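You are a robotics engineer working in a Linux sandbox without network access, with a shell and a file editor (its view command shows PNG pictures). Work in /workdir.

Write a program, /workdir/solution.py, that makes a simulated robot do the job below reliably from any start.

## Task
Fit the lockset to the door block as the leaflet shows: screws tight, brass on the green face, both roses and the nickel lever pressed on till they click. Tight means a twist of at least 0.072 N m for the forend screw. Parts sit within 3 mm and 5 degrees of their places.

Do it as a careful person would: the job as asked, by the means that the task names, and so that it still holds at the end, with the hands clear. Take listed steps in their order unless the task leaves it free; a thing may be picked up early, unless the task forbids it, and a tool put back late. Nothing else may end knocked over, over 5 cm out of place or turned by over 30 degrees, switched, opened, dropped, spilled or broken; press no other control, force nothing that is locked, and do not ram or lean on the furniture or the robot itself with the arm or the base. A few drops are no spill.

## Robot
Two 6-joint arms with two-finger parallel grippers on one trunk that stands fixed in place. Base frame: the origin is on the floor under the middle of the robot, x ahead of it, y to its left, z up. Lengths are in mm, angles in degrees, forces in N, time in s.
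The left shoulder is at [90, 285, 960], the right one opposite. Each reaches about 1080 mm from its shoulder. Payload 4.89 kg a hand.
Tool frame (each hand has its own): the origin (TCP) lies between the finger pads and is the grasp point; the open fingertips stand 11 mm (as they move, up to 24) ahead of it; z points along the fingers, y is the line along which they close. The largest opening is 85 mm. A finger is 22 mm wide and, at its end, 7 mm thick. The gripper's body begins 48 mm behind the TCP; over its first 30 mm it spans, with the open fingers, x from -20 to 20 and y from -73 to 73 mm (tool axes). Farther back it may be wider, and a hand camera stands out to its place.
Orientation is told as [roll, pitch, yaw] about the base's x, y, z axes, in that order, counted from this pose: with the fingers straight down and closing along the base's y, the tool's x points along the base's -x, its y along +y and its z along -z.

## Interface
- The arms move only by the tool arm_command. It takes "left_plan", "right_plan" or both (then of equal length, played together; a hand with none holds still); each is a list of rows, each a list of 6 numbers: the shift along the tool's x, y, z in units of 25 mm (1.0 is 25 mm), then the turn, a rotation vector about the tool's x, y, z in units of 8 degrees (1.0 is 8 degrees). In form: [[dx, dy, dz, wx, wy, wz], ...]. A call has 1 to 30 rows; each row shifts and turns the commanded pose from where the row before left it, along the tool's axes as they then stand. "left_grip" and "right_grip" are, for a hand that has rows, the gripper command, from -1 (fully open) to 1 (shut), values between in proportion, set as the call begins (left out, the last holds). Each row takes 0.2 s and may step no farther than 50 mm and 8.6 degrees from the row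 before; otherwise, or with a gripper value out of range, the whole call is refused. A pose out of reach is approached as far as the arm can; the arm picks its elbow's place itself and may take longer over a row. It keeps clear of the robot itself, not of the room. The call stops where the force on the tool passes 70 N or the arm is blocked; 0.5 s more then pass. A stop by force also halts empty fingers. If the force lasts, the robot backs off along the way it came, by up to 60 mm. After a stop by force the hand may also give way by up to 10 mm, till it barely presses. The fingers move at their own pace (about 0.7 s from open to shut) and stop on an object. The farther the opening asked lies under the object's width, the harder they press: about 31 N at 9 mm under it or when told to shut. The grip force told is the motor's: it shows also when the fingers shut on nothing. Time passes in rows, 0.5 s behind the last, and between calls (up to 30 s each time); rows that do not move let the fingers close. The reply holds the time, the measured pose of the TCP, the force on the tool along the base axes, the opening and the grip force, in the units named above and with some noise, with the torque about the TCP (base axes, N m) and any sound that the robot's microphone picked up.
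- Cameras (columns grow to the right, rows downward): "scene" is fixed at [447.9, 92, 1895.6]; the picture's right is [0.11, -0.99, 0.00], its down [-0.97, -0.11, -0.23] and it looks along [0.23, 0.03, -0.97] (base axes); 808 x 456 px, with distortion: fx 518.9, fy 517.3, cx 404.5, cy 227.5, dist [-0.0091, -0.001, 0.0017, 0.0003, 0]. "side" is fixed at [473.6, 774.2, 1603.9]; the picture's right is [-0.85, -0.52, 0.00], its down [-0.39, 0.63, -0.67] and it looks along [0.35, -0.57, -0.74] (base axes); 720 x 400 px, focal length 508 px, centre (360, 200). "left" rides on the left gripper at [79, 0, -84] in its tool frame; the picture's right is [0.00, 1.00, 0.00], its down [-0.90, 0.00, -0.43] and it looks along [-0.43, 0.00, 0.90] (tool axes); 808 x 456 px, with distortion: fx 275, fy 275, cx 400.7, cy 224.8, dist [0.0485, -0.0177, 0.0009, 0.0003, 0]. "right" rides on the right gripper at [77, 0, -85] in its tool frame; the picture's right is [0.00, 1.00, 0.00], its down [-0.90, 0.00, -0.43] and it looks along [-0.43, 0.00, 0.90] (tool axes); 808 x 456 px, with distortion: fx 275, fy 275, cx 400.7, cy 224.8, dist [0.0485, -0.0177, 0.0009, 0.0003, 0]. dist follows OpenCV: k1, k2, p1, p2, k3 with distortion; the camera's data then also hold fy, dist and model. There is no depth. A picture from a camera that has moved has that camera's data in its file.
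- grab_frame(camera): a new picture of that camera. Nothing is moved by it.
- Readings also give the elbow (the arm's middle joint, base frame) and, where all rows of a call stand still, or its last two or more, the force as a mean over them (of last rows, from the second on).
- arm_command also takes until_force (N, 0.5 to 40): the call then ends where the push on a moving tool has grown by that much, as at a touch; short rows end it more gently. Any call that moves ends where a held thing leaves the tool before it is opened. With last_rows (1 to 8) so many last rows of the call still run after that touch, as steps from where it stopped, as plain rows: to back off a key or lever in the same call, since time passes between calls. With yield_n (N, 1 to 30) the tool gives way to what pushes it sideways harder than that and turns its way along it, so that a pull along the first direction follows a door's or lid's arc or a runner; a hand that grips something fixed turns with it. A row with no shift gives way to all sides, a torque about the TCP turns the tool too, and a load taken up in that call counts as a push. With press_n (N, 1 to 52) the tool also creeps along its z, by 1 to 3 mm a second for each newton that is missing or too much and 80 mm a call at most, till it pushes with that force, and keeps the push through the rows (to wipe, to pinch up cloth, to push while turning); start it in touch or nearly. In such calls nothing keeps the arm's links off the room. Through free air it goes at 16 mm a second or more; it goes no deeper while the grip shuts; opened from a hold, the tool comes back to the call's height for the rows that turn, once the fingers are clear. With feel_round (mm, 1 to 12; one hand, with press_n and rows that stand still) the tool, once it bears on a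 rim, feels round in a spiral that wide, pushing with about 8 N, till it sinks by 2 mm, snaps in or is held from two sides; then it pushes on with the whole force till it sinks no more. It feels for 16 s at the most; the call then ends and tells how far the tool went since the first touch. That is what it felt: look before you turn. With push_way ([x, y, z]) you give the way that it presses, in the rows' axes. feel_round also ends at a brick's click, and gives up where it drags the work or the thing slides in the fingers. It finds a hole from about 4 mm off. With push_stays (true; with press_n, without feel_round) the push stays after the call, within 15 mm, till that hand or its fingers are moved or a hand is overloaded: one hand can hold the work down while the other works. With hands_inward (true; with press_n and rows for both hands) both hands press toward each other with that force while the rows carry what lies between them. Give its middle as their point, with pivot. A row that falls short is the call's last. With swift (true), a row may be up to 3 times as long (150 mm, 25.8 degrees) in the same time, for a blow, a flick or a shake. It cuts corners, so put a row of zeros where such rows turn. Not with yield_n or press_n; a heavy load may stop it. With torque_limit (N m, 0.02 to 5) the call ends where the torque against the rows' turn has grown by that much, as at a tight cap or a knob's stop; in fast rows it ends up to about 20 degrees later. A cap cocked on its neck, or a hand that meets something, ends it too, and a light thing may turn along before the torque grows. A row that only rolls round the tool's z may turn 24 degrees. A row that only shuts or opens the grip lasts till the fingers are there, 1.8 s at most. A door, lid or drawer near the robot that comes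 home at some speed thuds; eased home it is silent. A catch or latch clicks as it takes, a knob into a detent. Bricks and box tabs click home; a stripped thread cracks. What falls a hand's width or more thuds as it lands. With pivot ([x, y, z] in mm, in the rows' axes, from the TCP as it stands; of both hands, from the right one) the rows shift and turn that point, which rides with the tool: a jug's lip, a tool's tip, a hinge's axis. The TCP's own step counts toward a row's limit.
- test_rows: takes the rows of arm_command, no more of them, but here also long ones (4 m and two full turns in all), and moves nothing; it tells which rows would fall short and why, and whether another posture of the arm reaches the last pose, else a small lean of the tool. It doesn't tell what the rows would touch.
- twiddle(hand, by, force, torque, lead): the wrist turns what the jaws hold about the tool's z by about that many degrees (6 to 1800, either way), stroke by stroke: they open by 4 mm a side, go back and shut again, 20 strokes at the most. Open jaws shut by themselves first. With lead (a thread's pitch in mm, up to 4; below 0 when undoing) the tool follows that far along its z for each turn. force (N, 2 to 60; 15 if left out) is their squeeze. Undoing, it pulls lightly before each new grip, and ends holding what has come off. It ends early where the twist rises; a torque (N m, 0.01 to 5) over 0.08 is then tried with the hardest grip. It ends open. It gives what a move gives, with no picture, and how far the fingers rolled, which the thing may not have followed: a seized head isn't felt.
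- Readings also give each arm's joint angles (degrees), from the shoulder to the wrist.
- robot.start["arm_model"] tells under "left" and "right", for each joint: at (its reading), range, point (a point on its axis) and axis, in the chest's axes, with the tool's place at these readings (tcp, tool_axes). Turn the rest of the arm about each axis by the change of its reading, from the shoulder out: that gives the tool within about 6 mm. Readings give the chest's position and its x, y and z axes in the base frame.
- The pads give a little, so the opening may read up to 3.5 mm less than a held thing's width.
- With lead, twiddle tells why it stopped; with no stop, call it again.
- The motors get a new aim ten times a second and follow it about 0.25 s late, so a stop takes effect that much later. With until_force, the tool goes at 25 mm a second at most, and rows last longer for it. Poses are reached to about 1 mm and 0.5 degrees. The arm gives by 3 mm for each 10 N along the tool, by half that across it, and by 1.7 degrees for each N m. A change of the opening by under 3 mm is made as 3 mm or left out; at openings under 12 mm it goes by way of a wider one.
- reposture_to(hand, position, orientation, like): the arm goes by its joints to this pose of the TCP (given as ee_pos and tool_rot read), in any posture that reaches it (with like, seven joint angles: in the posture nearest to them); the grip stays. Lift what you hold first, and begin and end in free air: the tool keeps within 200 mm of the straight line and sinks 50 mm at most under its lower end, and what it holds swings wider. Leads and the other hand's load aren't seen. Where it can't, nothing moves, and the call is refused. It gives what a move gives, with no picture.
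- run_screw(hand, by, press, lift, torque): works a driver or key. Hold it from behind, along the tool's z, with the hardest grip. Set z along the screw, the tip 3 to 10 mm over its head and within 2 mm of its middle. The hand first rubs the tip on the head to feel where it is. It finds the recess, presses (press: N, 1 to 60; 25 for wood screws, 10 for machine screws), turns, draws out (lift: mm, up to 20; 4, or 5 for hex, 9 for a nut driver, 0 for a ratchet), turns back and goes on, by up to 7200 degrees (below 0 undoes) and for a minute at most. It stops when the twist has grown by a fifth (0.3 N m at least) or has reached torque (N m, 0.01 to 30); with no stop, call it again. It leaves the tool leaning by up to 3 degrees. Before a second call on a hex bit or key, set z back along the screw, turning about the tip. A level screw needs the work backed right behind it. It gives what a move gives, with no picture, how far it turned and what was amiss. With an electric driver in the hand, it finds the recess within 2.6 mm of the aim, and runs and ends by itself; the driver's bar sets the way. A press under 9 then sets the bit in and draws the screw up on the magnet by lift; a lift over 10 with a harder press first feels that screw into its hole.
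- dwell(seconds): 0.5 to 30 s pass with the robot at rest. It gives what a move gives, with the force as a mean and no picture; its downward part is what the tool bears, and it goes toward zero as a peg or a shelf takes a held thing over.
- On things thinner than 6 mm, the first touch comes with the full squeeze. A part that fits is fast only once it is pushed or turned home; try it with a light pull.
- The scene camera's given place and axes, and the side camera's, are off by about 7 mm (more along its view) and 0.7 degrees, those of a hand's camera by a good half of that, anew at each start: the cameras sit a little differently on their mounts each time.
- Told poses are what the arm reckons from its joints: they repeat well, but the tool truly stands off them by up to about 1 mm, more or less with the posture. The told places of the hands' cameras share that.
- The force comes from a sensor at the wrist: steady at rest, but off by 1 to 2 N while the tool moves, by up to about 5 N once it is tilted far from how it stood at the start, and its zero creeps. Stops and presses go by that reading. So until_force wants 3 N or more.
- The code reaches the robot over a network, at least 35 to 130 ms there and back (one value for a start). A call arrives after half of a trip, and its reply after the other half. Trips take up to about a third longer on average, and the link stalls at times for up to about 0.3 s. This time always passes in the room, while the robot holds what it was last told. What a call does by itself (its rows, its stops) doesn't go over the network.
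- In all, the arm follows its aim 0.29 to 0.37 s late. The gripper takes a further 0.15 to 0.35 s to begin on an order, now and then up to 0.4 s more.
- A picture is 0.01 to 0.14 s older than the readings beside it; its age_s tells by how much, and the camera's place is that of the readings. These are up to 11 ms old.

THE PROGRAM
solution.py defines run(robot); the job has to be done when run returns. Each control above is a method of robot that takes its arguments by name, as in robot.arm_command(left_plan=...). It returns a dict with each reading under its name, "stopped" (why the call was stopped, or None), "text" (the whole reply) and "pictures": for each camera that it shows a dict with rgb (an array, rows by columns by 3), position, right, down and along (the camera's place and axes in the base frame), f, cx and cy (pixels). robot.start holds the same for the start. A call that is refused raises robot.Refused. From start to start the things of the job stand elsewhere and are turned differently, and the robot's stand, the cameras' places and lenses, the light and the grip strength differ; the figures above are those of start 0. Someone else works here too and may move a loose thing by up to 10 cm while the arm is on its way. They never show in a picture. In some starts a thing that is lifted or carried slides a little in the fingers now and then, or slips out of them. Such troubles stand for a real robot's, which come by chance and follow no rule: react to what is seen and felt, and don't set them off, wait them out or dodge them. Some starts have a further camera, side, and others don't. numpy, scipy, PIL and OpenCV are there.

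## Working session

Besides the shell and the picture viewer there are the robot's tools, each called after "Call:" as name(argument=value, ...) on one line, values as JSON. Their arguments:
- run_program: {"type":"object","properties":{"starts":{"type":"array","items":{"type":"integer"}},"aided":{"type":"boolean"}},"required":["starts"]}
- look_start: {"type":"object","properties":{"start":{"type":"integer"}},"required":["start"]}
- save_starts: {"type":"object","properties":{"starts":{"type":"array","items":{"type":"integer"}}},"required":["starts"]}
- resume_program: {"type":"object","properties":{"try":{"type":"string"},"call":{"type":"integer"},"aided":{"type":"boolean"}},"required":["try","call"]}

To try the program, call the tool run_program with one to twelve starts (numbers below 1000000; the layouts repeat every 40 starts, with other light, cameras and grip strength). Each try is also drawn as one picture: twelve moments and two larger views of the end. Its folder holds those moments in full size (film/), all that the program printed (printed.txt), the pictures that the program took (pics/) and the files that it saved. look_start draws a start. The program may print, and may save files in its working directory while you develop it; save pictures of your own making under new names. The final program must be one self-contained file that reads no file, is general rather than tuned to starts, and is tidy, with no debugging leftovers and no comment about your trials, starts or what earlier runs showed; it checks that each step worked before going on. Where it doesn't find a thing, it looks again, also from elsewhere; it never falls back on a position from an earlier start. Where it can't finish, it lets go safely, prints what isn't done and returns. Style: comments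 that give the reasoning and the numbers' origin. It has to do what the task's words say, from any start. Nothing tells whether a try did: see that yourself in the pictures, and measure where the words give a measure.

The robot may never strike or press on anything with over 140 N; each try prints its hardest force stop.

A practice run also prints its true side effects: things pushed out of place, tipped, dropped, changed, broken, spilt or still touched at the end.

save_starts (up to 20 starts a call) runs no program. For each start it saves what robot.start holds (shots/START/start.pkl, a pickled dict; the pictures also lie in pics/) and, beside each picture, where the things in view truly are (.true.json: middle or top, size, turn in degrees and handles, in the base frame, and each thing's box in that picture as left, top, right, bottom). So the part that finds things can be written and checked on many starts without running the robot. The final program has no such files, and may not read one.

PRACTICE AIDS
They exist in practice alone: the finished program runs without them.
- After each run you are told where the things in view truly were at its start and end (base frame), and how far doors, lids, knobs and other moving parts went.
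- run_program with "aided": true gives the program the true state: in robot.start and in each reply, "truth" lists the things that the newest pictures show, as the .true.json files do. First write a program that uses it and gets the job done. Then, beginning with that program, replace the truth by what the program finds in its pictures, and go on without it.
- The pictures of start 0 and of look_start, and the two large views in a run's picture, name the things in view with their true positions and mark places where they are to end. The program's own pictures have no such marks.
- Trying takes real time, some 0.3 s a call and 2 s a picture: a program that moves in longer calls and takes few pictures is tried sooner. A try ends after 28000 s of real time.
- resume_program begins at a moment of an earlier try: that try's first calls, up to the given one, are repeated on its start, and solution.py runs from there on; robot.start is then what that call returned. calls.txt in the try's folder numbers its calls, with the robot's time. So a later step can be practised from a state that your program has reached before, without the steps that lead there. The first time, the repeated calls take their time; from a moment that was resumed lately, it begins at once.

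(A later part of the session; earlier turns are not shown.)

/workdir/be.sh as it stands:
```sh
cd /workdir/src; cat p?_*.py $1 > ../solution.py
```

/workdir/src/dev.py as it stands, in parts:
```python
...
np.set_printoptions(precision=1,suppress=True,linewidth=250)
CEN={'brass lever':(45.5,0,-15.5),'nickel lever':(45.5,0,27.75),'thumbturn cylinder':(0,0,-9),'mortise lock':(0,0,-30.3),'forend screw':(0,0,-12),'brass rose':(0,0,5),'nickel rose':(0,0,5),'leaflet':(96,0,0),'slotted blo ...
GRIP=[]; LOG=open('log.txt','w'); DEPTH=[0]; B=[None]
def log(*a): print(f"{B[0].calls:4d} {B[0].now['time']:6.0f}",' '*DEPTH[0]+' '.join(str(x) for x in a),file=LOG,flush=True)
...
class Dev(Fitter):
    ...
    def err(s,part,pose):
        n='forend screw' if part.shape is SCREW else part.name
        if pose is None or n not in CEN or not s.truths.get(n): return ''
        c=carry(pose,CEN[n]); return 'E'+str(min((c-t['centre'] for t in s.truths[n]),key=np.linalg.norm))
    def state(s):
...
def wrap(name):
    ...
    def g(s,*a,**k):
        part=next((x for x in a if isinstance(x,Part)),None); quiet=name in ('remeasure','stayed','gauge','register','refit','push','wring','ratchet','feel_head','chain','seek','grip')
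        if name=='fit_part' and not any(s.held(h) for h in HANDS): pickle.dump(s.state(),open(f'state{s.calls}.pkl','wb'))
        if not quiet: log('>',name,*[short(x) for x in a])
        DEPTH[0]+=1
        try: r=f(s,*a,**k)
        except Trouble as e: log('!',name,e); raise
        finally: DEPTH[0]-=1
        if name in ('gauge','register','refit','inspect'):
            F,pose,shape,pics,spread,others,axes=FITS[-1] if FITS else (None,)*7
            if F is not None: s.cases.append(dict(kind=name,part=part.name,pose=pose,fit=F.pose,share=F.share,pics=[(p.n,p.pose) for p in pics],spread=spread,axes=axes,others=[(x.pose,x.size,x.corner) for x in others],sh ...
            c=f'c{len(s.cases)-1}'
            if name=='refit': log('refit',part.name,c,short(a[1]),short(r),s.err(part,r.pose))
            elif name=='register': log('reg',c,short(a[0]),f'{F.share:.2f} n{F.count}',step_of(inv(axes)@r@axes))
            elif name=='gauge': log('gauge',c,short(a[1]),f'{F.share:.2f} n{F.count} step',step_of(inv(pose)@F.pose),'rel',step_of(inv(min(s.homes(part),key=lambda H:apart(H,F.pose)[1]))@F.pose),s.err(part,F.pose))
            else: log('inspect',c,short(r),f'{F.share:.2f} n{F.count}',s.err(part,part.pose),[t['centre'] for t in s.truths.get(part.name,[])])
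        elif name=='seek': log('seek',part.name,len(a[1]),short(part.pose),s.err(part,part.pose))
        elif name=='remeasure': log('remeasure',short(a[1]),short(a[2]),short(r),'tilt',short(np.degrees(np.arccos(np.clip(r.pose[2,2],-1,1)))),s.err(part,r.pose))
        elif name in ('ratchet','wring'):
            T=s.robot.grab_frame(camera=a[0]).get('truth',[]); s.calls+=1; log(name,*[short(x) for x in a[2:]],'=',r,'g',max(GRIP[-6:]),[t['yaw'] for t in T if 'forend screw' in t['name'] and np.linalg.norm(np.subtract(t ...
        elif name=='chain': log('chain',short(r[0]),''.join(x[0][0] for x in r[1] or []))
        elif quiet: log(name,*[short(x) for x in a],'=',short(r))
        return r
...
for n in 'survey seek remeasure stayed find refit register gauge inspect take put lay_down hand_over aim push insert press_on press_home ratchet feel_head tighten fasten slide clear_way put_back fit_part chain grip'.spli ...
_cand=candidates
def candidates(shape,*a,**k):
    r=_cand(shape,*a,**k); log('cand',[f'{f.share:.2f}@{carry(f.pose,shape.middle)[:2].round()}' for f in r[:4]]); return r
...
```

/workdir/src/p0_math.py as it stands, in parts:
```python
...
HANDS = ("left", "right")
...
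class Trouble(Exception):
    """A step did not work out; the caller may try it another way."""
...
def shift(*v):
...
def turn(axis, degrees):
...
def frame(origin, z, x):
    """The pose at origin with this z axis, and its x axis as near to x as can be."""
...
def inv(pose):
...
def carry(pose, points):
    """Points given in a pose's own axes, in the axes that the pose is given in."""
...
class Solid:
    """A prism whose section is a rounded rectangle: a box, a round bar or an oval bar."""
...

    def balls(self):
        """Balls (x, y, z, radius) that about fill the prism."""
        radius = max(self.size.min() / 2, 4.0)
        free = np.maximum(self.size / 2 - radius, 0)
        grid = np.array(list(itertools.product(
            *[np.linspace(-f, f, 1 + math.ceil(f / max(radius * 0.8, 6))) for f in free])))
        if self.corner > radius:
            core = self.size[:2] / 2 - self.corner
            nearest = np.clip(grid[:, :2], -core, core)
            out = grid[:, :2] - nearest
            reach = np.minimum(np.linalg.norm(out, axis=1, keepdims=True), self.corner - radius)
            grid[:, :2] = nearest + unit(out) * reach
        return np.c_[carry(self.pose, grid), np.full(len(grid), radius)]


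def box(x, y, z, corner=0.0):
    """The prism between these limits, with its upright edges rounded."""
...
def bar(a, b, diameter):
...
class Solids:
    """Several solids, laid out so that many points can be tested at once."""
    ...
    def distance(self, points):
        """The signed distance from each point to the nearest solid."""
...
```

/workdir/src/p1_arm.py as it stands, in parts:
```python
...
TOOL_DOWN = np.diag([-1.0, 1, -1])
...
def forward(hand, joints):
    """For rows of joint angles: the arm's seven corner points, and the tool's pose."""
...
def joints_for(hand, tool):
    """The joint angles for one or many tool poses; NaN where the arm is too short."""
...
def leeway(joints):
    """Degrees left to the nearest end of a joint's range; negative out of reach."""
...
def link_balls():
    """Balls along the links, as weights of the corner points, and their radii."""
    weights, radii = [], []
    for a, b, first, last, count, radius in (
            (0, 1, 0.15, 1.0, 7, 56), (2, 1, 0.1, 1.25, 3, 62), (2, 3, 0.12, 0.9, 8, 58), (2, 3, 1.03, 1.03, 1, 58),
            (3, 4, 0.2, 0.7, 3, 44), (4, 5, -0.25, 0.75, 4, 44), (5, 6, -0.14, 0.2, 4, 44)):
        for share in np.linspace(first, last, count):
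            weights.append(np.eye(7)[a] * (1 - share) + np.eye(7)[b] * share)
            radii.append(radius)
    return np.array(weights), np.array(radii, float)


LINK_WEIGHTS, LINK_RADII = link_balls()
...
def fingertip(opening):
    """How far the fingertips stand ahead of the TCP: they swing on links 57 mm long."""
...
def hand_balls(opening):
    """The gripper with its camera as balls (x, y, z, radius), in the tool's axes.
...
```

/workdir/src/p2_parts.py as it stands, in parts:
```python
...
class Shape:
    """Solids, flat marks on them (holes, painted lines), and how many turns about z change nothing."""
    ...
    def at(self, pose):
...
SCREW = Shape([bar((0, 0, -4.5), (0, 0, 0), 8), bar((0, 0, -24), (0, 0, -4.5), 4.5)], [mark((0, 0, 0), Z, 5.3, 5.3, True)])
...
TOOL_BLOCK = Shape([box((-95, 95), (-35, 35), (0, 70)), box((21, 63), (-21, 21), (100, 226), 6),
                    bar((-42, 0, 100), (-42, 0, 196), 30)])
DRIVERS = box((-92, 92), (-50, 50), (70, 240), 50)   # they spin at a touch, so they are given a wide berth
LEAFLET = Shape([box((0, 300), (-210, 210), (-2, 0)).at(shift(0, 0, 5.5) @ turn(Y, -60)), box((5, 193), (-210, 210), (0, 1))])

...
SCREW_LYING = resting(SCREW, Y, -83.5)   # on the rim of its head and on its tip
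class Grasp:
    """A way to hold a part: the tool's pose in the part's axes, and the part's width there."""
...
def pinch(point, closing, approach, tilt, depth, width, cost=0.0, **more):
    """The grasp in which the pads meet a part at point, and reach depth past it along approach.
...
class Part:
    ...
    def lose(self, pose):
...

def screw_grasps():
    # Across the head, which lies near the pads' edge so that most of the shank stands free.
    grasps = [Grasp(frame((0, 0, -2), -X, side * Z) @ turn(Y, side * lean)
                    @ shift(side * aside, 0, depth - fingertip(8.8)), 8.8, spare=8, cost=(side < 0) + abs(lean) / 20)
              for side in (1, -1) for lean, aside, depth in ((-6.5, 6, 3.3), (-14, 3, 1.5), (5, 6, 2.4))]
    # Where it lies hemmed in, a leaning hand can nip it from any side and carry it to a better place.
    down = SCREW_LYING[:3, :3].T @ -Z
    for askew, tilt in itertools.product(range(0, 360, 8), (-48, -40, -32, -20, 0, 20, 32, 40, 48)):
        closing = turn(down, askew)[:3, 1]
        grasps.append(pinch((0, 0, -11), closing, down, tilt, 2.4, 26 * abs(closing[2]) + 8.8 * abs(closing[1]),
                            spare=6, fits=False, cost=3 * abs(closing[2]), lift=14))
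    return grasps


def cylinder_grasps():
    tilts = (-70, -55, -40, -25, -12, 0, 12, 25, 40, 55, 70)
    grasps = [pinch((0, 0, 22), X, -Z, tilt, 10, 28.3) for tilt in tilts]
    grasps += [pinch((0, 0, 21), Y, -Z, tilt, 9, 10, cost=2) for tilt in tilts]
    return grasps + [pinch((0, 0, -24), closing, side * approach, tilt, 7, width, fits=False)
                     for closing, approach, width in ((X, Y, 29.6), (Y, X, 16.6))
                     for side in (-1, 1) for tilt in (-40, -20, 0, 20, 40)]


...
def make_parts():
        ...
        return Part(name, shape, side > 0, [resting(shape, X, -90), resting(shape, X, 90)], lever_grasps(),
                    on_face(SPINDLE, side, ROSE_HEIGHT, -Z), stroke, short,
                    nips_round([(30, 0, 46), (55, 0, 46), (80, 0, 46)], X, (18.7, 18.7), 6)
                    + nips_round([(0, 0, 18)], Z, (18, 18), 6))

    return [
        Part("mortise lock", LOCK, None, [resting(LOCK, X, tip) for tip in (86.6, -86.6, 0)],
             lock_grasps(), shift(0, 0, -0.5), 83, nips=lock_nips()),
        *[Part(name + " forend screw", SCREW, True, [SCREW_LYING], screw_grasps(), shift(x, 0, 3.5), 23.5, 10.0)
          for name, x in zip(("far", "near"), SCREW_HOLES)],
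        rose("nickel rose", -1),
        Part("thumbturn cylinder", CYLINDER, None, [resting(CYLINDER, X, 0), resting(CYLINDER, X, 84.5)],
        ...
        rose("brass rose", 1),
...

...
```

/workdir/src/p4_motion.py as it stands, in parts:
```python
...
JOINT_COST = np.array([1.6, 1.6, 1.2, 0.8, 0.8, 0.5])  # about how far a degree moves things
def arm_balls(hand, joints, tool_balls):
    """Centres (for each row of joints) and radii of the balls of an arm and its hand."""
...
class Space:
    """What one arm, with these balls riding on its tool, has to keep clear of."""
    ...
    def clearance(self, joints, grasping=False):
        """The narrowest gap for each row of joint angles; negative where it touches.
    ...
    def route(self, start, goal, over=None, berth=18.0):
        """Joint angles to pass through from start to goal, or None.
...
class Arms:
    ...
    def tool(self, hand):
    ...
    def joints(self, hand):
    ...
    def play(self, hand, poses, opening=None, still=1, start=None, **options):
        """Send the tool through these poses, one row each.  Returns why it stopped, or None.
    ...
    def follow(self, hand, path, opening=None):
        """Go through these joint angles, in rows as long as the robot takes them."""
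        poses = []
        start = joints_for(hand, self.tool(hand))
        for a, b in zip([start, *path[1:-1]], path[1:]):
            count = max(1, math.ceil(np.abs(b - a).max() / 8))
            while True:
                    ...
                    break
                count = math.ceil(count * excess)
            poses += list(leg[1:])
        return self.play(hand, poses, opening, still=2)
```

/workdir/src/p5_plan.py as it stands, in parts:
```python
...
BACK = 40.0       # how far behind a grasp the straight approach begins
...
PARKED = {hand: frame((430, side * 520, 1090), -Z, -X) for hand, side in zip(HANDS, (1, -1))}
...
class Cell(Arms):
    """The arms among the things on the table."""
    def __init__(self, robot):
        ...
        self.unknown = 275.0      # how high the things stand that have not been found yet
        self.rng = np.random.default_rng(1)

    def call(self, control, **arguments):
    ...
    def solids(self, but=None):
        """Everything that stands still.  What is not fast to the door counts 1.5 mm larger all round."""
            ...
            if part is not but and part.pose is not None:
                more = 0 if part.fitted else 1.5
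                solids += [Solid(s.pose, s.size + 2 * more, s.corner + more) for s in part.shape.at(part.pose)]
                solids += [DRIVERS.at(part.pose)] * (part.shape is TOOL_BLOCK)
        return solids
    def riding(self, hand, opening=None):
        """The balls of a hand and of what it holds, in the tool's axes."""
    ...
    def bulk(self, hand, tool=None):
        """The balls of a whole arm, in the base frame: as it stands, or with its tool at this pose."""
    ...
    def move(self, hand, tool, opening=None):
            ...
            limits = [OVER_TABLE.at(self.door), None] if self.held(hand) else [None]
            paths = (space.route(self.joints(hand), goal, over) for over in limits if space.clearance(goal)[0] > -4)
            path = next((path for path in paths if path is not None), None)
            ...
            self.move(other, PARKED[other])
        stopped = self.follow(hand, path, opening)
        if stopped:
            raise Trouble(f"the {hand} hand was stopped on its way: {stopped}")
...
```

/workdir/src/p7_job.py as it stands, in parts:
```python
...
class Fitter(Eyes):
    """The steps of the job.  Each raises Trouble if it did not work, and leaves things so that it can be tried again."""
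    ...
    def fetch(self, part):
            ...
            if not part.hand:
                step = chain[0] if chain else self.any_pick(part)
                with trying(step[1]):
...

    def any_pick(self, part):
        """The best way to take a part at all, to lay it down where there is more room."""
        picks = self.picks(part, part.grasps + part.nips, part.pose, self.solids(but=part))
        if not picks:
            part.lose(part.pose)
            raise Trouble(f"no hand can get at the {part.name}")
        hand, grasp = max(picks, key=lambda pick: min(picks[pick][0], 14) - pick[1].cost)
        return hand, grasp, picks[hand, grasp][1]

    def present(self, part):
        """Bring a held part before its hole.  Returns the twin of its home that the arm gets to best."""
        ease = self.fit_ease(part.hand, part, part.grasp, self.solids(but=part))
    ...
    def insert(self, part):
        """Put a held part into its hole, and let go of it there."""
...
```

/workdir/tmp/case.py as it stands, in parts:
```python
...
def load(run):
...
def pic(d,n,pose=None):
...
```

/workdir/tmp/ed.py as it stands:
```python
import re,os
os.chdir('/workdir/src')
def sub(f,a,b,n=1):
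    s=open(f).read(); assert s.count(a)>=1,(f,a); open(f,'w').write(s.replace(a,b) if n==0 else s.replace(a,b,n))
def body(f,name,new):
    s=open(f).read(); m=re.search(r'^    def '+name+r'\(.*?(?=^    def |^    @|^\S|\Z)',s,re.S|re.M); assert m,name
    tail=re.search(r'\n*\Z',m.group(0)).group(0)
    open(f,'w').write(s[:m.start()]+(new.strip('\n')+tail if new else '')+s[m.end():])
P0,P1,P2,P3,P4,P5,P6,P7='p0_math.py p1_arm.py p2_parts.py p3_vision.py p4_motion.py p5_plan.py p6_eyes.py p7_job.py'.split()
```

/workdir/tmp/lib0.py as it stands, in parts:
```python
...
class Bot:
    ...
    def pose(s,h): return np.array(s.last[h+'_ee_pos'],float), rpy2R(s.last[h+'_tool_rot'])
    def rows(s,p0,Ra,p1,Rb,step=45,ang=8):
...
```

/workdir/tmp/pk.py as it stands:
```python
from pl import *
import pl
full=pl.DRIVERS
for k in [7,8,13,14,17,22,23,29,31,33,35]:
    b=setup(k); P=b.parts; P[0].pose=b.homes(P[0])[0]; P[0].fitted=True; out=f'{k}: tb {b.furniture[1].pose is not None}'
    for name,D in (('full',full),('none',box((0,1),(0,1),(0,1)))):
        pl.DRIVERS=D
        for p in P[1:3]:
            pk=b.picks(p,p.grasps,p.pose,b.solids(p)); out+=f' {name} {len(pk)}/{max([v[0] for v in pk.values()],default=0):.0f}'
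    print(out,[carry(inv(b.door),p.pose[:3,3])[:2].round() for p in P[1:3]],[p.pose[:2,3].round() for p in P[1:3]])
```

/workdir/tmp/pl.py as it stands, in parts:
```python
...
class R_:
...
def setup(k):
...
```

```bash
cd /workdir; sed -n 1,40p runs/057_start29/log.txt | cut -c1-200; sed -n 812,817p runs/057_start7/calls.txt | cut -c1-600; cat tmp/case.py | head -40; cat tmp/sv.py
```

```text
   0      0 > survey
  37     90   cand ['0.95@[1144.  287.]', '0.46@[1135.  212.]']
  37     90  seek leaflet 16 [1063.9  298.1  719.9] E[  -0.9    0.4 -133. ]
  37     90   cand ['0.74@[1052. -233.]', '0.58@[1051. -242.]', '0.36@[910. 271.]', '0.34@[918. 270.]']
  37     90  seek tool block 16 [1052.6 -237.8  717. ] 
  37     90   cand ['0.88@[892. 270.]', '0.78@[892. 270.]']
  37     90  seek slotted block 16 [892.3 270.4 719.1] E[ 0.3  1.3 -0.9]
  37     90   cand ['0.89@[730. -99.]', '0.45@[646. 354.]', '0.34@[877. 168.]', '0.34@[694. 344.]']
  37     90  seek drilled block 16 [730.  -99.4 720.5] E[-0.1  0.6  0.4]
  37     90   cand ['0.80@[705. 398.]', '0.48@[639. 306.]', '0.44@[647. 445.]', '0.42@[646. 377.]']
  37     90  seek brass lever 16 [673.  368.9 729. ] E[-0.   0.7 -0.3]
  37     90   cand ['0.55@[ 843. -281.]', '0.39@[875. 156.]', '0.38@[ 837. -276.]', '0.37@[915. 165.]']
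  41    110    cand ['0.65@[ 836. -281.]']
  41    110   remeasure [ 894.  -278.1  731.1] [pic16r pic17r] Fit([ 890.  -274.7  730.1] 0.72 n234) tilt 90.0 E[-0.5  0.4  1.1]
  46    127    cand ['0.40@[875. 157.]']
  46    127   remeasure [907.  195.5 729.1] [pic18l pic19l] Fit([908.2 196.1 729.5] 0.40 n233) tilt 90.0 E[ 21.7 463.3   0.5]
  46    127  seek nickel lever 20 None 
  46    127   cand ['0.79@[695. 133.]', '0.31@[924. 156.]']
  46    127  seek thumbturn cylinder 20 [694.9 133.  766.5] E[-0.1  1.   0.5]
  46    127   cand ['0.91@[892. 175.]', '0.62@[893. 175.]']
  46    127  seek nickel rose 20 [892.5 175.2 720. ] E[-0.5  1.2  0. ]
  46    127   cand ['0.91@[981. 163.]', '0.61@[981. 163.]']
  46    127  seek brass rose 20 [981.  162.6 720. ] E[-0.   0.6 -0. ]
  46    127   cand ['0.78@[713. 204.]', '0.73@[985.  45.]', '0.63@[718. 206.]', '0.61@[981.  42.]']
  46    127  seek far forend screw 20 [704.4 201.4 725.3] E[-0.4  0.3  1. ]
  46    127   cand ['0.73@[985.  45.]', '0.61@[981.  42.]']
  46    127  seek near forend screw 20 [992.5  50.  724.8] E[-0.3  1.2  0.5]
  46    127 > fit_part mortise lock
  46    127  > clear_way mortise lock
  46    127  chain 22.0 l
  46    127  > take mortise lock left G(w10 z[0.0, 0.0, -1.0] f1) [892.4 270.1 809.9]
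  48    140    cand ['0.33@[878. 212.]', '0.33@[850. 198.]']
  48    140   refit slotted block c0 [pic20l] Fit([892.3 270.4 719.1] 0.00 n0) E[ 0.3  1.3 -0.9]
  48    140   refit near forend screw c1 [pic20l] Fit([992.2  50.4 724.7] 0.92 n36) E[-0.7  1.7  0.3]
  48    140   refit nickel rose c2 [pic20l] Fit([892.6 175.4 719.9] 0.94 n71) E[-0.4  1.3 -0.1]
  48    140   refit brass rose c3 [pic20l] Fit([981.  163.  719.9] 0.91 n33) E[-0.   1.  -0.1]
  48    140   refit mortise lock c4 [pic20l] Fit([893.4 270.  809.8] 0.85 n243) E[ 1.5  0.9 -0.5]
  51    146   grip left 0 = 10.1
  52    147  chain 22.0 l
  52    147  > insert mortise lock
812 1806.8 s arm_command
813 1807.0 s grab_frame
814 1807.1 s grab_frame
815 1810.6 s arm_command
816 1812.0 s arm_command
817 1812.1 s grab_frame
from v import *
def load(run):
    d=pickle.load(open(sorted(glob.glob(f'/workdir/runs/{run}*/dump.pkl'))[0],'rb')); return d
def pic(d,n,pose=None):
    h,shot,sol=d['shots'][n]; shot=dict(shot); shot['rgb']=cv2.imdecode(shot['rgb'],1)
    p=Picture(h,shot,[Solid(*x) for x in sol]); p.pose=p.told@d['state']['mounts'][h]
    if pose is not None: C=pose@inv(p.pose); p.pose=pose; p.robot_solids=[s.at(C) for s in p.robot_solids]
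    return p
def case(d,k):
    c=d['cases'][k]; return c,Shape([Solid(*x) for x in c['shape'][0]],[Solid(*x) for x in c['shape'][1]]),[pic(d,n,P) for n,P in c['pics']],[Solid(*x) for x in c['others']]
if __name__=='__main__':
    d=load(sys.argv[1]); ims=[]
    for a in sys.argv[2:]:
        if a[0]=='p': ims.append(cv2.resize(bgr(pic(d,int(a[1:]))),(640,360))); continue
        c,sh,ps,ot=case(d,int(a))
        for p,(n,_) in zip(ps,c['pics']): ims.append(draw(p,[(sh,c['fit'],RED)],ot,size=(400,360),margin=25,tag=f"c{a} p{n} {c['share']:.2f}"))
    grid(ims,min(len(ims),4 if ims[0].shape[1]==400 else 2))
from case import *
import pl
ims=[]
for run in sys.argv[2:]:
    k=int(run.split('start')[1])%40; d=load(run); st=d['state']; ps=[pic(d,n) for n in range(16)]; b=pl.setup(k); door=st['door']; t0=time.time()
    ot=DOOR.at(door@shift(0,0,-1)); out=run[4:]
    for p in b.furniture+sorted(b.parts[1:2]+b.parts[3:],key=lambda p:-p.shape.radius):
        patch,yaws=(door@TABLE_CORNER,TABLE_SIZE),(0,360); sh=LOADED_BLOCK if p is b.furniture[2] else p.shape
        if sh is LEAFLET: patch,yaws=(door@LEAFLET_PATCH[0],LEAFLET_PATCH[1]),(-35,35)
        c=candidates(sh,p.rests,ps,ot,patch,p.brass,yaws)
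        if sh in (LEAFLET,TOOL_BLOCK): p.pose=c[0].pose if sh is LEAFLET else st['parts'][9][0]
        def err(f):
            P=[q.pose for q in b.parts[1:3]] if sh is SCREW else [p.pose]
            return min(np.linalg.norm((carry(f.pose,sh.middle)-carry(Q,sh.middle))[:2]) for Q in P)
        good=[f for f in c if err(f)<7]; bad=[f for f in c if err(f)>30]
        out+=f" {p.name[:1]+p.name.split()[-1][:2]}:"+(f"{good[0].share*100:.0f}" if good else '--')+'/'+(f"{bad[0].share*100:.0f}" if bad else '-')+(f"e{err(good[0]):.0f}" if good and err(good[0])>3.5 else '')+('!' if c and good and c[0] is not good[0] else '')
        if sh is LEAFLET and d['truths'].get('leaflet'): out+=f"E{np.linalg.norm((carry(p.pose,CEN['leaflet'])-d['truths']['leaflet'][0]['centre'])[:2]):.0f}"
        if bad and bad[0].share>0.5 and p in b.parts:
            for q in best_views(sh,bad[0].pose,ps,ot,2): ims.append(draw(q,[(sh,bad[0].pose,RED)],ot,size=(380,300),margin=25,tag=f'{run} {p.name} {bad[0].share:.2f} n{bad[0].count}'))
        ot+=sh.at(good[0].pose if good else p.pose)
    print(out,f'{time.time()-t0:.0f}s',flush=True)
if ims: grid(ims[:12],4,f'/workdir/tmp/{sys.argv[1]}.png')
```

```bash
cd /workdir/tmp; cat > nw.py <<'EOF'
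from case import *
import pl
for f in ('p4_motion','p5_plan'): exec(compile(open(f'/workdir/src/{f}.py').read(),f'/workdir/src/{f}.py','exec'))
def rebuild(run,k):
    d=load(run); st=d['state']; b=Cell(pl.R_(k)); b.door=st['door']; b.unknown=0
    for p,v in zip(b.parts+b.furniture,st['parts']): p.pose,p.fitted,p.fast,p.lost_at=v
    return d,st,b
def settool(b,h,T,op):
    j=joints_for(h,T); b.now=dict(b.now); b.now[h+'_ee_pos']=T[:3,3]; b.now[h+'_tool_rot']=Rotation.from_matrix(T[:3,:3]@TOOL_DOWN).as_euler('xyz',degrees=True); b.now[h+'_joint angles']=np.insert(j,2,0); b.now[h+'_opening']=op
if __name__=='__main__':
    d,st,b=rebuild('057_start7',7)
    for n,op in ((79,85),(80,18.7)):
        p=pic(d,n); settool(b,p.hand,p.told@inv(st['lenses'][p.hand]),op); print(p.hand,b.joints(p.hand),b.tool(p.hand)[:3,3],b.tool(p.hand)[:3,2])
    sp=Space('left',b.riding('left'),b.solids(),b.bulk('right'))
    a,g=b.joints('left'),joints_for('left',PARKED['left']); print(g,sp.clearance(np.array([a,g])))
    print(sp.clearance(np.linspace(a,g,20)))
    print(sp.route(a,g)); print(sp.route(g,a))
    c,r=arm_balls('left',a,b.riding('left')); S=b.solids(); D=np.array([Solids([s]).distance(c[0])-r for s in S]); D[:,:7]=99; print(np.unravel_index(D.argmin(),D.shape),D.min()); o=b.bulk('right'); E=cdist(c[0],o[:,:3])-o[:,3]-r[:,None]; print(E.min(),np.unravel_index(E.argmin(),E.shape))
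EOF
python nw.py
```

```text
left [ 41.03  67.11  63.59 180.28 137.31 -70.32] [ 751.52 -123.56  839.39] [ 0.87  0.22 -0.44]
right [ 15.16  51.17  58.24 109.88  89.71 -74.6 ] [799.47 -79.6  854.94] [ 0.01  0.01 -1.  ]
[-35.59 -18.04 112.74  94.7   90.   -35.59] [ 18.06 117.02]
[ 18.06 -39.18 -35.94 -26.73  -3.86  44.52  95.6  100.59 104.53 107.92 110.77 113.1  114.94 116.31 117.24 117.79 117.98 117.88 117.54 117.02]
None
[[-35.59 -18.04 112.74  94.7   90.   -35.59]
 [ 38.96  25.72 104.97 135.68 126.05 -56.18]
 [ 45.01  55.4   73.49 175.44 140.27 -66.29]
 [ 41.03  67.11  63.59 180.28 137.31 -70.32]]
(np.int64(0), np.int64(9)) 18.058876037597656
20.446226799388988 (np.int64(35), np.int64(53))
```

```bash
cd /workdir/tmp; cat > pk3.py <<'EOF'
from nw import *
run,k,i=sys.argv[1],int(sys.argv[2]),int(sys.argv[3])
d,st,b=rebuild(run,k); p=b.parts[i]
if p.pose is None: p.pose=pl.setup(k).parts[i].pose
print([(q.name,q.pose[:3,3].round(),round(np.degrees(np.arctan2(q.pose[1,0],q.pose[0,0])))) for q in b.furniture]); print({n:[(t['centre'],t.get('yaw')) for t in v] for n,v in d['truths'].items() if 'driver' in n or 'bar' in n or 'tool' in n})
S=b.solids(p); rows=[]
for h in HANDS:
  for gi,g in enumerate(p.grasps):
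    t=p.pose@g.pose; W=np.array([t@shift(0,0,-BACK),t@shift(0,0,-BACK/2),t,shift(0,0,g.lift)@t]); J=joints_for(h,W); lw=leeway(J).min()
    if lw>-5:
        c,r=arm_balls(h,J,hand_balls(g.opening)); D=np.array([Solids([s]).distance(c)-r for s in S]); D[:,:,:7]=99; D[:,:,len(LINK_RADII):len(LINK_RADII)+18]*=10
        si,wi,bi=np.unravel_index(D.argmin(),D.shape)
        rows.append((min(lw,6+2*D.min()),h,gi,round(lw,1),round(D.min(),1),'way',wi,'ball',bi,'solid',si,S[si].size.round(),t[:3,2].round(2),round(g.width,1)))
for r in sorted(rows,key=lambda r:-r[0])[:14]: print(*r[1:])
EOF
python pk3.py 057_start23 23 1; grep -E "take far|chain|refit far|lay_down" ../runs/053_start23/log.txt | head; tail -5 ../runs/057_start23/log.txt; grep -c leant ../runs/05[37]*/log.txt
```

```text
[('leaflet', array([1046.,  192.,  720.]), -5), ('tool block', array([ 981., -318.,  718.]), 100), ('slotted block', array([921., 152., 719.]), 7), ('drilled block', array([ 729., -201.,  720.]), 90)]
{'electric cross screwdriver': [([972.0, -274.0, 879.0], -80.0)], 'way bar (green end pushed in: it drives in; red: o': [([967.0, -275.0, 828.0], None)], 'electric cross screwdriver shaft': [([973.0, -274.0, 775.0], None)], 'cross screwdriver': [([987.0, -356.0, 821.0], -80.0)], 'tool block': [([980.0, -316.0, 755.0], -80.0)]}
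right 303 27.5 -7.8 way 2 ball 22 solid 21 [29. 13. 19.] [ 0.4   0.62 -0.67] 26.6
right 103 19.6 -9.6 way 3 ball 56 solid 3 [240.  44. 112.] [ 0.31  0.56 -0.77] 27.0
right 104 24.8 -10.1 way 3 ball 26 solid 33 [184. 100. 170.] [ 0.36  0.65 -0.67] 27.0
right 113 27.5 -11.6 way 3 ball 56 solid 3 [240.  44. 112.] [ 0.45  0.59 -0.67] 26.1
right 304 22.6 -13.7 way 3 ball 57 solid 3 [240.  44. 112.] [ 0.35  0.54 -0.77] 26.6
right 296 3.4 -15.7 way 3 ball 18 solid 33 [184. 100. 170.] [ 0.22  0.48 -0.85] 27.2
right 312 31.8 -16.1 way 3 ball 57 solid 3 [240.  44. 112.] [ 0.49  0.56 -0.67] 26.1
right 102 8.9 -16.9 way 3 ball 56 solid 3 [240.  44. 112.] [ 0.26  0.46 -0.85] 27.0
right 112 25.0 -17.7 way 3 ball 56 solid 3 [240.  44. 112.] [ 0.39  0.51 -0.77] 26.1
right 295 15.9 -18.8 way 0 ball 27 solid 33 [184. 100. 170.] [ 0.27  0.58 -0.77] 27.2
right 111 15.6 -19.0 way 3 ball 56 solid 3 [240.  44. 112.] [ 0.32  0.42 -0.85] 26.1
right 305 12.7 -19.5 way 3 ball 57 solid 3 [240.  44. 112.] [ 0.29  0.44 -0.85] 26.6
right 321 34.2 -20.4 way 3 ball 57 solid 3 [240.  44. 112.] [ 0.56  0.49 -0.67] 27.0
right 122 19.1 -20.4 way 3 ball 56 solid 3 [240.  44. 112.] [ 0.53  0.53 -0.67] 26.6
  50    149  chain 21.5 l
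  57    175  chain 21.5 l
  74    215  chain 16.9 r
  74    215  chain -inf 
  74    215  chain -inf 
  74    215  chain 17.4 l
  74    215  chain -inf 
  74    215  > take far forend screw right G(w12 z[-0.83, 0.09, 0.55] f0) [998.3 -34.8 724.5]
  77    228   refit far forend screw c11 [pic25r] Fit([997.9 -34.6 724.5] 0.91 n40) E[ 0.  -1.1  0.2]
  85    240  chain -inf 
 219    703    remeasure [997.4 -36.1 729.5] [pic80r pic81l] Fit([998.3 -34.6 723.9] 0.85 n83) tilt 83.5 E[ 0.4 -1.2 -0.4]
 219    703   seek far forend screw 5 [998.3 -34.6 723.9] E[ 0.4 -1.2 -0.4]
 219    703  chain -inf 
 219    703  ! fit_part no hand can get at the far forend screw
 220    710 > put_back
../runs/053_start0/log.txt:0
../runs/053_start23/log.txt:0
../runs/053_start29/log.txt:0
../runs/053_start8/log.txt:1
../runs/057_start23/log.txt:0
../runs/057_start29/log.txt:0
../runs/057_start7/log.txt:0
../runs/057_start8/log.txt:0
```

```bash
cd /workdir/tmp; cat > e11.py <<'EOF'
from ed import *
import re
s=open(P2).read()
a=s.index('def screw_grasps():'); b=s.index('def cylinder_grasps():')
s=s[:a]+'''def screw_grasps():
    """Across the head, which lies near the pads' edge so that most of the shank stands free."""
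    return [Grasp(frame((0, 0, -2), -X, side * Z) @ turn(Y, side * lean)
                  @ shift(side * aside, 0, depth - fingertip(8.8)), 8.8, spare=8, cost=(side < 0) + abs(lean) / 20)
            for side in (1, -1) for lean, aside, depth in ((-6.5, 6, 3.3), (-14, 3, 1.5), (5, 6, 2.4))]


def screw_nips():
    """Where it lies hemmed in, a leaning hand can nip it from any side and carry it to a better place."""
    down = SCREW_LYING[:3, :3].T @ -Z
    return [pinch((0, 0, -11), closing, down, tilt, 2.4, 26 * abs(closing[2]) + 8.8 * abs(closing[1]),
                  spare=6, fits=False, cost=3 * abs(closing[2]), lift=14)
            for closing in (turn(down, askew)[:3, 1] for askew in range(0, 360, 4))
            for tilt in (-56, -50, -44, -38, -32, -20, 0, 20, 32, 38, 44, 50, 56)]


'''+s[b:]
open(P2,'w').write(s)
sub(P2,"shift(x, 0, 3.5), 23.5, 10.0)","shift(x, 0, 3.5), 23.5, 10.0,\n               screw_nips())")
sub(P2,"DRIVERS = box((-92, 92), (-50, 50), (70, 240), 50)   # they spin at a touch, so they are given a wide berth\n",
'''# The two drivers in it spin at a touch, so they are given more room; the electric one's way bar stands out at its sides.
DRIVERS = Shape([bar((42, 0, 70), (42, 0, 230), 62), box((34, 50), (-39, 39), (98, 118)), bar((-42, 0, 70), (-42, 0, 200), 40)])
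''')
sub(P5,"solids += [DRIVERS.at(part.pose)] * (part.shape is TOOL_BLOCK)","solids += DRIVERS.at(part.pose) * (part.shape is TOOL_BLOCK)")
body(P4,'route','''
    def route(self, start, goal, known, over=None):
        """Joint angles to pass through from start to goal, or None.

        The shortest way through a cloud of postures, the known ones among them, is sought,
        and its legs are only tested when they come up.  The berth narrows toward the two
        ends as far as these themselves are hemmed in.  If over is a box, the tool stays
        in it, or as near to it as at the ends.
        """
        ends = np.array([start, goal])
        end_gap, end_tool = self.clearance(ends), forward(self.hand, ends)[1]
        over = over and Solids([over])

        def free(joints, berth):
            places = forward(self.hand, joints)[1][:, :3, 3]
            away = cdist(places, end_tool[:, :3, 3])
            clear = self.clearance(joints) >= np.minimum(berth, (end_gap - 1.5 + berth / 120 * away).min(1))
            return clear & (not over or over.distance(places) < max(0, *over.distance(end_tool[:, :3, 3]) + 10))

        def leg_free(a, b, berth):
            count = math.ceil(np.abs((b - a) * JOINT_COST).max() * 9 / berth) + 2
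            return free(np.linspace(a, b, count), berth).all()

        if leg_free(start, goal, 18):
            return ends
        rng = np.random.default_rng(0)
        lifted = joints_for(self.hand, np.array([
            shift(-inward, 0, up) @ tool @ shift(0, 0, -back) for tool in end_tool
            for up, back, inward in ((0, 50, 0), (0, 110, 0), (60, 0, 0), (60, 50, 20), (130, 0, 30),
                                     (130, 60, 60), (220, 40, 120), (60, 120, 100))]))
        for spread, berth in ((12, 18), (30, 18), (16, 10), (24, 10)):
            between = start + rng.uniform(-0.1, 1.1, (150, 6)) * (goal - start) + rng.normal(0, spread, (150, 6))
            by_the_ends = np.repeat(ends, 30, 0) + rng.normal(0, spread / 2, (60, 6))
            nodes = np.r_[known, lifted, between - [0, 10, 0, 0, 0, 0], by_the_ends]
            nodes = nodes[leeway(nodes) > 0]
            nodes = np.r_[ends, nodes[free(nodes, berth)]]
            cost = cdist(nodes * JOINT_COST, nodes * JOINT_COST) + 3
            tested = set()
            for _ in range(400):
                length, before = dijkstra(cost, indices=0, return_predecessors=True)
                if not np.isfinite(length[1]):
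                    break
                path = [1]
                while path[0]:
                    path.insert(0, before[path[0]])
                for a, b in zip(path, path[1:]):
                    if (a, b) not in tested and not leg_free(nodes[a], nodes[b], berth):
                        cost[a, b] = cost[b, a] = 0
                        break
                    tested.add((a, b))
                else:
                    return nodes[path]
        return None
''')
sub(P4,'''        """Go through these joint angles, in rows as long as the robot takes them."""''','''        """Go through these joint angles, in rows as long as the robot takes them.

        The arm follows late, and would cut the corners if it did not pause at each.
        """''')
sub(P4,'''            poses += list(leg[1:])
        return self.play(hand, poses, opening, still=2)''','''            poses += [*leg[1:], leg[-1], leg[-1]]
        return self.play(hand, poses, opening, still=0)''')
sub(P5,"        self.rng = np.random.default_rng(1)\n","        self.trails = {hand: self.joints(hand)[None] for hand in HANDS}   # the postures that each arm has come through\n        self.rng = np.random.default_rng(1)\n")
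sub(P5,"paths = (space.route(self.joints(hand), goal, over) for over in limits if space.clearance(goal)[0] > -4)","paths = (space.route(self.joints(hand), goal, self.trails[hand], over)\n                     for over in limits if space.clearance(goal)[0] > -4)")
sub(P5,"        stopped = self.follow(hand, path, opening)\n","        self.trails[hand] = np.r_[self.trails[hand][-12:], path[1:]]\n        stopped = self.follow(hand, path, opening)\n")
EOF
python e11.py; sed -i 's/for gi,g in enumerate(p.grasps)/for gi,g in enumerate(p.grasps+p.nips)/' pk3.py pk2.py; sed -i 's/b.picks(p,p.grasps,/b.picks(p,p.grasps+p.nips,/' pk.py pl.py; sed -i "s/box((0,1),(0,1),(0,1))/Shape([box((0,1),(0,1),(0,1))])/" pk.py;  sed -i 's/sp.route(a,g)/sp.route(a,g,a[None])/; s/sp.route(g,a)/sp.route(g,a,a[None])/' nw.py; python nw.py; python pk3.py 057_start23 23 1 | tail -14 | head -5; time python pk.py
```

```text
left [ 41.03  67.11  63.59 180.28 137.31 -70.32] [ 751.52 -123.56  839.39] [ 0.87  0.22 -0.44]
right [ 15.16  51.17  58.24 109.88  89.71 -74.6 ] [799.47 -79.6  854.94] [ 0.01  0.01 -1.  ]
[-35.59 -18.04 112.74  94.7   90.   -35.59] [ 18.06 117.02]
[ 18.06 -39.18 -35.94 -26.73  -3.86  44.52  95.6  100.59 104.53 107.92 110.77 113.1  114.94 116.31 117.24 117.79 117.98 117.88 117.54 117.02]
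[[ 41.03  67.11  63.59 180.28 137.31 -70.32]
 [ 47.58  57.19  75.53 177.02 142.1  -63.41]
 [ 34.69  20.32 113.06 163.05 115.19 -41.59]
 [-35.59 -18.04 112.74  94.7   90.   -35.59]]
[[-35.59 -18.04 112.74  94.7   90.   -35.59]
 [ 33.83  31.04  95.12 111.8   99.7  -21.46]
 [ 45.01  55.4   73.49 175.44 140.27 -66.29]
 [ 41.03  67.11  63.59 180.28 137.31 -70.32]]
(np.int64(0), np.int64(9)) 18.058876037597656
20.446226799388988 (np.int64(35), np.int64(53))
right 249 8.6 -3.4 way 3 ball 56 solid 3 [240.  44. 112.] [ 0.22  0.57 -0.79] 27.3
right 828 8.6 -3.4 way 3 ball 57 solid 3 [240.  44. 112.] [ 0.22  0.57 -0.79] 27.3
right 263 19.2 -5.1 way 0 ball 27 solid 33 [ 62.  62. 160.] [ 0.29  0.63 -0.72] 27.2
right 840 19.2 -5.1 way 0 ball 27 solid 33 [ 62.  62. 160.] [ 0.29  0.63 -0.72] 27.2
right 276 22.7 -6.2 way 3 ball 56 solid 3 [240.  44. 112.] [ 0.34  0.61 -0.72] 27.0
7: tb True full 9/7 full 821/22 none 9/7 none 821/22 [array([162.,   5.]), array([-90., 101.])] [array([932.,  35.]), array([681., 132.])]
8: tb True full 23/16 full 350/22 none 29/16 none 372/22 [array([ 155., -106.]), array([ -39., -306.])] [array([976., -76.]), array([ 781., -276.])]
13: tb True full 192/22 full 1040/22 none 192/22 none 1040/22 [array([-66.,  70.]), array([-160.,   60.])] [array([705.,  50.]), array([610.,  40.])]
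14: tb True full 37/22 full 471/22 none 37/22 none 485/22 [array([-8., 71.]), array([ -12., -100.])] [array([763.,  50.]), array([ 758., -122.])]
17: tb False full 46/22 full 1117/22 none 46/22 none 1117/22 [array([168., -31.]), array([-136., -346.])] [array([938.,  50.]), array([ 634., -266.])]
22: tb True full 83/22 full 541/22 none 85/22 none 546/22 [array([208., -26.]), array([  38., -108.])] [array([928.,   4.]), array([758., -78.])]
23: tb False full 14/13 full 926/22 none 14/13 none 926/22 [array([166., -18.]), array([-110.,  103.])] [array([986., -37.]), array([710.,  84.])]
29: tb False full 24/12 full 640/22 none 24/12 none 640/22 [array([173., -45.]), array([-105.,  113.])] [array([993.,  36.]), array([715., 193.])]
31: tb True full 42/15 full 1181/22 none 43/15 none 1181/22 [array([ 176., -126.]), array([-106., -433.])] [array([896.,   4.]), array([ 614., -303.])]
33: tb True full 41/22 full 546/22 none 45/22 none 550/22 [array([102., -80.]), array([ -31., -103.])] [array([872., -50.]), array([739., -72.])]
35: tb True full 844/22 full 7/6 none 875/22 none 8/6 [array([   1., -180.]), array([150., -63.])] [array([686.,  21.]), array([874.,  -1.])]
real	0m56.518s
user	0m56.642s
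sys	0m0.048s
```

```bash
cd /workdir/tmp; cat > e12.py <<'EOF'
from ed import *
sub(P0,'''    def balls(self):
''','''    def grown(self, more):
        return Solid(self.pose, self.size + 2 * more, max(self.corner + more, 0))

    def balls(self):
''')
sub(P5,'''                more = 0 if part.fitted else 1.5
                solids += [Solid(s.pose, s.size + 2 * more, s.corner + more) for s in part.shape.at(part.pose)]
''','''                solids += [s.grown(0 if part.fitted else 1.5) for s in part.shape.at(part.pose)]
''')
sub(P5,"if space.clearance(goal)[0] > -4)","if space.clearance(goal)[0] > -7)")
sub(P1,"(5, 6, -0.14, 0.2, 4, 44)","(5, 6, -0.1, 0.2, 4, 41)")
body(P7,'any_pick','''
    def any_pick(self, part):
        """The best way to take a part at all, to lay it down where there is more room; if need be, with less berth."""
        for less in (0, 3):
            picks = self.picks(part, part.grasps + part.nips, part.pose, [s.grown(-less) for s in self.solids(but=part)])
            if picks:
                hand, grasp = max(picks, key=lambda pick: min(picks[pick][0], 14) - pick[1].cost)
                return hand, grasp, picks[hand, grasp][1]
        part.lose(part.pose)
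        raise Trouble(f"no hand can get at the {part.name}")
''')
sub('dev.py',"'leaflet':(96,0,0),","'leaflet':(96,0,0),'tool block':(42,0,159),")
sub('dev.py',"n='forend screw' if part.shape is SCREW else part.name\n        if pose is None or n not in CEN or not s.truths.get(n): return ''\n        c=carry(pose,CEN[n]); return 'E'+str(min((c-t['centre'] for t in s.truths[n]),key=np.linalg.norm))",
"n='forend screw' if part.shape is SCREW else part.name; m='electric cross screwdriver' if n=='tool block' else n\n        if pose is None or n not in CEN or not s.truths.get(m): return ''\n        c=carry(pose,CEN[n]); return 'E'+str(min((c-t['centre'] for t in s.truths[m]),key=np.linalg.norm))")
EOF
python e12.py; python pk3.py 057_start23 23 1 | tail -14 | head -5; cd ..; grep -E "ratchet|feel_head" runs/057_start29/log.txt runs/057_start8/log.txt runs/057_start7/log.txt | cut -d: -f2 | cut -c1-120
```

```text
right 263 19.2 -2.0 way 3 ball 56 solid 3 [240.  44. 112.] [ 0.29  0.63 -0.72] 27.2
right 840 19.2 -2.0 way 3 ball 57 solid 3 [240.  44. 112.] [ 0.29  0.63 -0.72] 27.2
right 249 8.6 -3.4 way 3 ball 56 solid 3 [240.  44. 112.] [ 0.22  0.57 -0.79] 27.3
right 828 8.6 -3.4 way 3 ball 57 solid 3 [240.  44. 112.] [ 0.22  0.57 -0.79] 27.3
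right 276 22.7 -6.2 way 3 ball 56 solid 3 [240.  44. 112.] [ 0.34  0.61 -0.72] 27.0
 109    294   feel_head left [890.   79.8 927.8] = 5.1
 119    310   ratchet 5.1 13 0.1 0.7 = False g 32.1 [-126.0]
 122    316   feel_head left [890.1  79.8 927.8] = 4.7
 178    427   ratchet 4.7 13 0.1 0.7 = False g 31.9 [131.0]
 181    433   feel_head left [889.7  79.1 927.8] = 3.0
 237    545   ratchet 3.0 13 0.1 0.7 = False g 31.3 [1.0]
 240    552   feel_head left [889.8  79.1 927.8] = 1.2
 278    624   ratchet 1.2 13 0.1 0.7 = True g 32.2 [-84.0]
 281    629   feel_head left [889.6  79.  927.8] = 0.2
 349    788   ratchet 0.2 16 0.2 = False g 31.8 [-99.0]
 361    808   ratchet 0.2 3 0.1 = True g 32.1 [-100.0]
 364    814   feel_head left [889.7  79.3 927.8] = 0.2
 390    866   feel_head left [752.3  80.9 927.4] = 5.3
 447    982   ratchet 5.3 13 0.1 0.7 = False g 31.9 [37.0]
 450    987   feel_head left [752.2  79.9 927.4] = 3.4
 507   1100   ratchet 3.4 13 0.1 0.7 = False g 31.7 [-81.0]
 511   1108   feel_head left [752.3  80.  927.4] = 1.7
 547   1181   ratchet 1.7 13 0.1 0.7 = True g 31.9 [131.0]
 551   1188   feel_head left [752.3  80.1 927.4] = 0.4
 619   1337   ratchet 0.4 16 0.2 = False g 31.7 [120.0]
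 631   1357   ratchet 0.4 3 0.1 = True g 32.2 [120.0]
 634   1363   feel_head left [751.8  80.3 927.4] = 0.5
 126    336   feel_head left [892.2  28.8 928.5] = 5.5
 182    448   ratchet 5.5 13 0.1 0.7 = False g 36.9 [44.0]
 185    454   feel_head left [892.1  28.7 928.5] = 3.6
 241    566   ratchet 3.6 13 0.1 0.7 = False g 36.7 [-65.0]
 244    572   feel_head left [891.9  28.6 928.5] = 2.1
 282    650   ratchet 2.1 13 0.1 0.7 = False g 36.4 [143.0]
 285    656   feel_head left [891.4  28.7 928.5] = 0.7
 293    667   ratchet 0.7 13 0.1 0.7 = True g 37.3 [122.0]
 296    672   feel_head left [891.4  28.4 928.5] = 0.8
 364    829   ratchet 0.8 16 0.2 = False g 13.9 [109.0]
 372    840   ratchet 0.8 3 0.1 = True g 37.0 [109.0]
 376    847   feel_head left [891.9  28.1 928.5] = 0.7
 415    936   feel_head left [752.6  30.7 927.5] = 5.3
 471   1050   ratchet 5.3 13 0.1 0.7 = False g 36.8 [145.0]
 474   1056   feel_head left [753.3  29.4 927.5] = 3.8
 532   1176   ratchet 3.8 13 0.1 0.7 = False g 37.1 [85.0]
 536   1183   feel_head left [750.9  32.5 927.5] = 1.8
 583   1276   ratchet 1.8 13 0.1 0.7 = True g 37.2 [-140.0]
 586   1281   feel_head left [752.3  31.  927.5] = 0.6
 654   1436   ratchet 0.6 16 0.2 = False g 37.6 [-151.0]
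 663   1449   ratchet 0.6 3 0.1 = True g 36.7 [-151.0]
 666   1454   feel_head left [752.   30.1 927.5] = 0.7
 113    313   feel_head left [838.5  30.1 928.6] = 4.8
 169    429   ratchet 4.8 13 0.1 0.7 = False g 39.0 [-6.0]
 172    436   feel_head left [838.6  29.9 928.6] = 3.0
 230    555   ratchet 3.0 13 0.1 0.7 = False g 38.8 [-113.0]
 234    563   feel_head left [838.5  30.1 928.6] = 1.2
 274    644   ratchet 1.2 13 0.1 0.7 = True g 39.0 [81.0]
 278    652   feel_head left [838.5  29.8 928.6] = 0.1
 346    809   ratchet 0.1 16 0.2 = False g 39.0 [69.0]
 354    821   ratchet 0.1 3 0.1 = True g 38.7 [69.0]
 357    827   feel_head left [838.3  30.5 928.6] = 0.2
 387    890   feel_head left [702.5  29.9 928.3] = 5.1
 444   1010   ratchet 5.1 13 0.1 0.7 = False g 38.5 [-7.0]
 447   1016   feel_head left [703.3  29.5 928.3] = 3.2
 503   1134   ratchet 3.2 13 0.1 0.7 = False g 39.0 [-102.0]
 507   1142   feel_head left [702.5  31.3 928.3] = 1.4
 551   1230   ratchet 1.4 13 0.1 0.7 = True g 39.6 [70.0]
 554   1236   feel_head left [703.3  30.3 928.3] = 0.3
 622   1389   ratchet 0.3 16 0.2 = False g 39.0 [58.0]
 630   1400   ratchet 0.3 3 0.1 = True g 39.4 [58.0]
 634   1407   feel_head left [703.4  30.4 928.3] = 0.3
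```

```bash
cd /workdir/src; python - <<'EOF'
s=open('dev.py').read()
s=s.replace("_cand=candidates\n","""_centre=Fitter.centre; DR=[]
def centre(s,h,seat,op):
    b=s.tool(h); _centre(s,h,seat,op); DR.append((op,carry(inv(b),s.tool(h)[:3,3]).round(1).tolist(),(s.tool(h)[:3,3]-seat[:3,3]).round(1).tolist(),s.now[h+'_contact_force'])); log('grip c',*DR[-1],seat[:2,3])
Dev.centre=centre
_cand=candidates
""")
s=s.replace("'wring',","").replace(",'wring'","").replace("name in ('ratchet')","name=='ratchet'")
open('dev.py','w').write(s)
EOF
grep -n "ratchet" dev.py | cut -c1-150; cd ..; sh be.sh dev.py
```

```text
57:        part=next((x for x in a if isinstance(x,Part)),None); quiet=name in ('remeasure','stayed','gauge','register','refit','push','ratchet','feel
74:        elif name=='ratchet':
84:for n in 'survey seek remeasure stayed find refit register gauge inspect take put lay_down hand_over aim push insert press_on press_home ratchet fe
```

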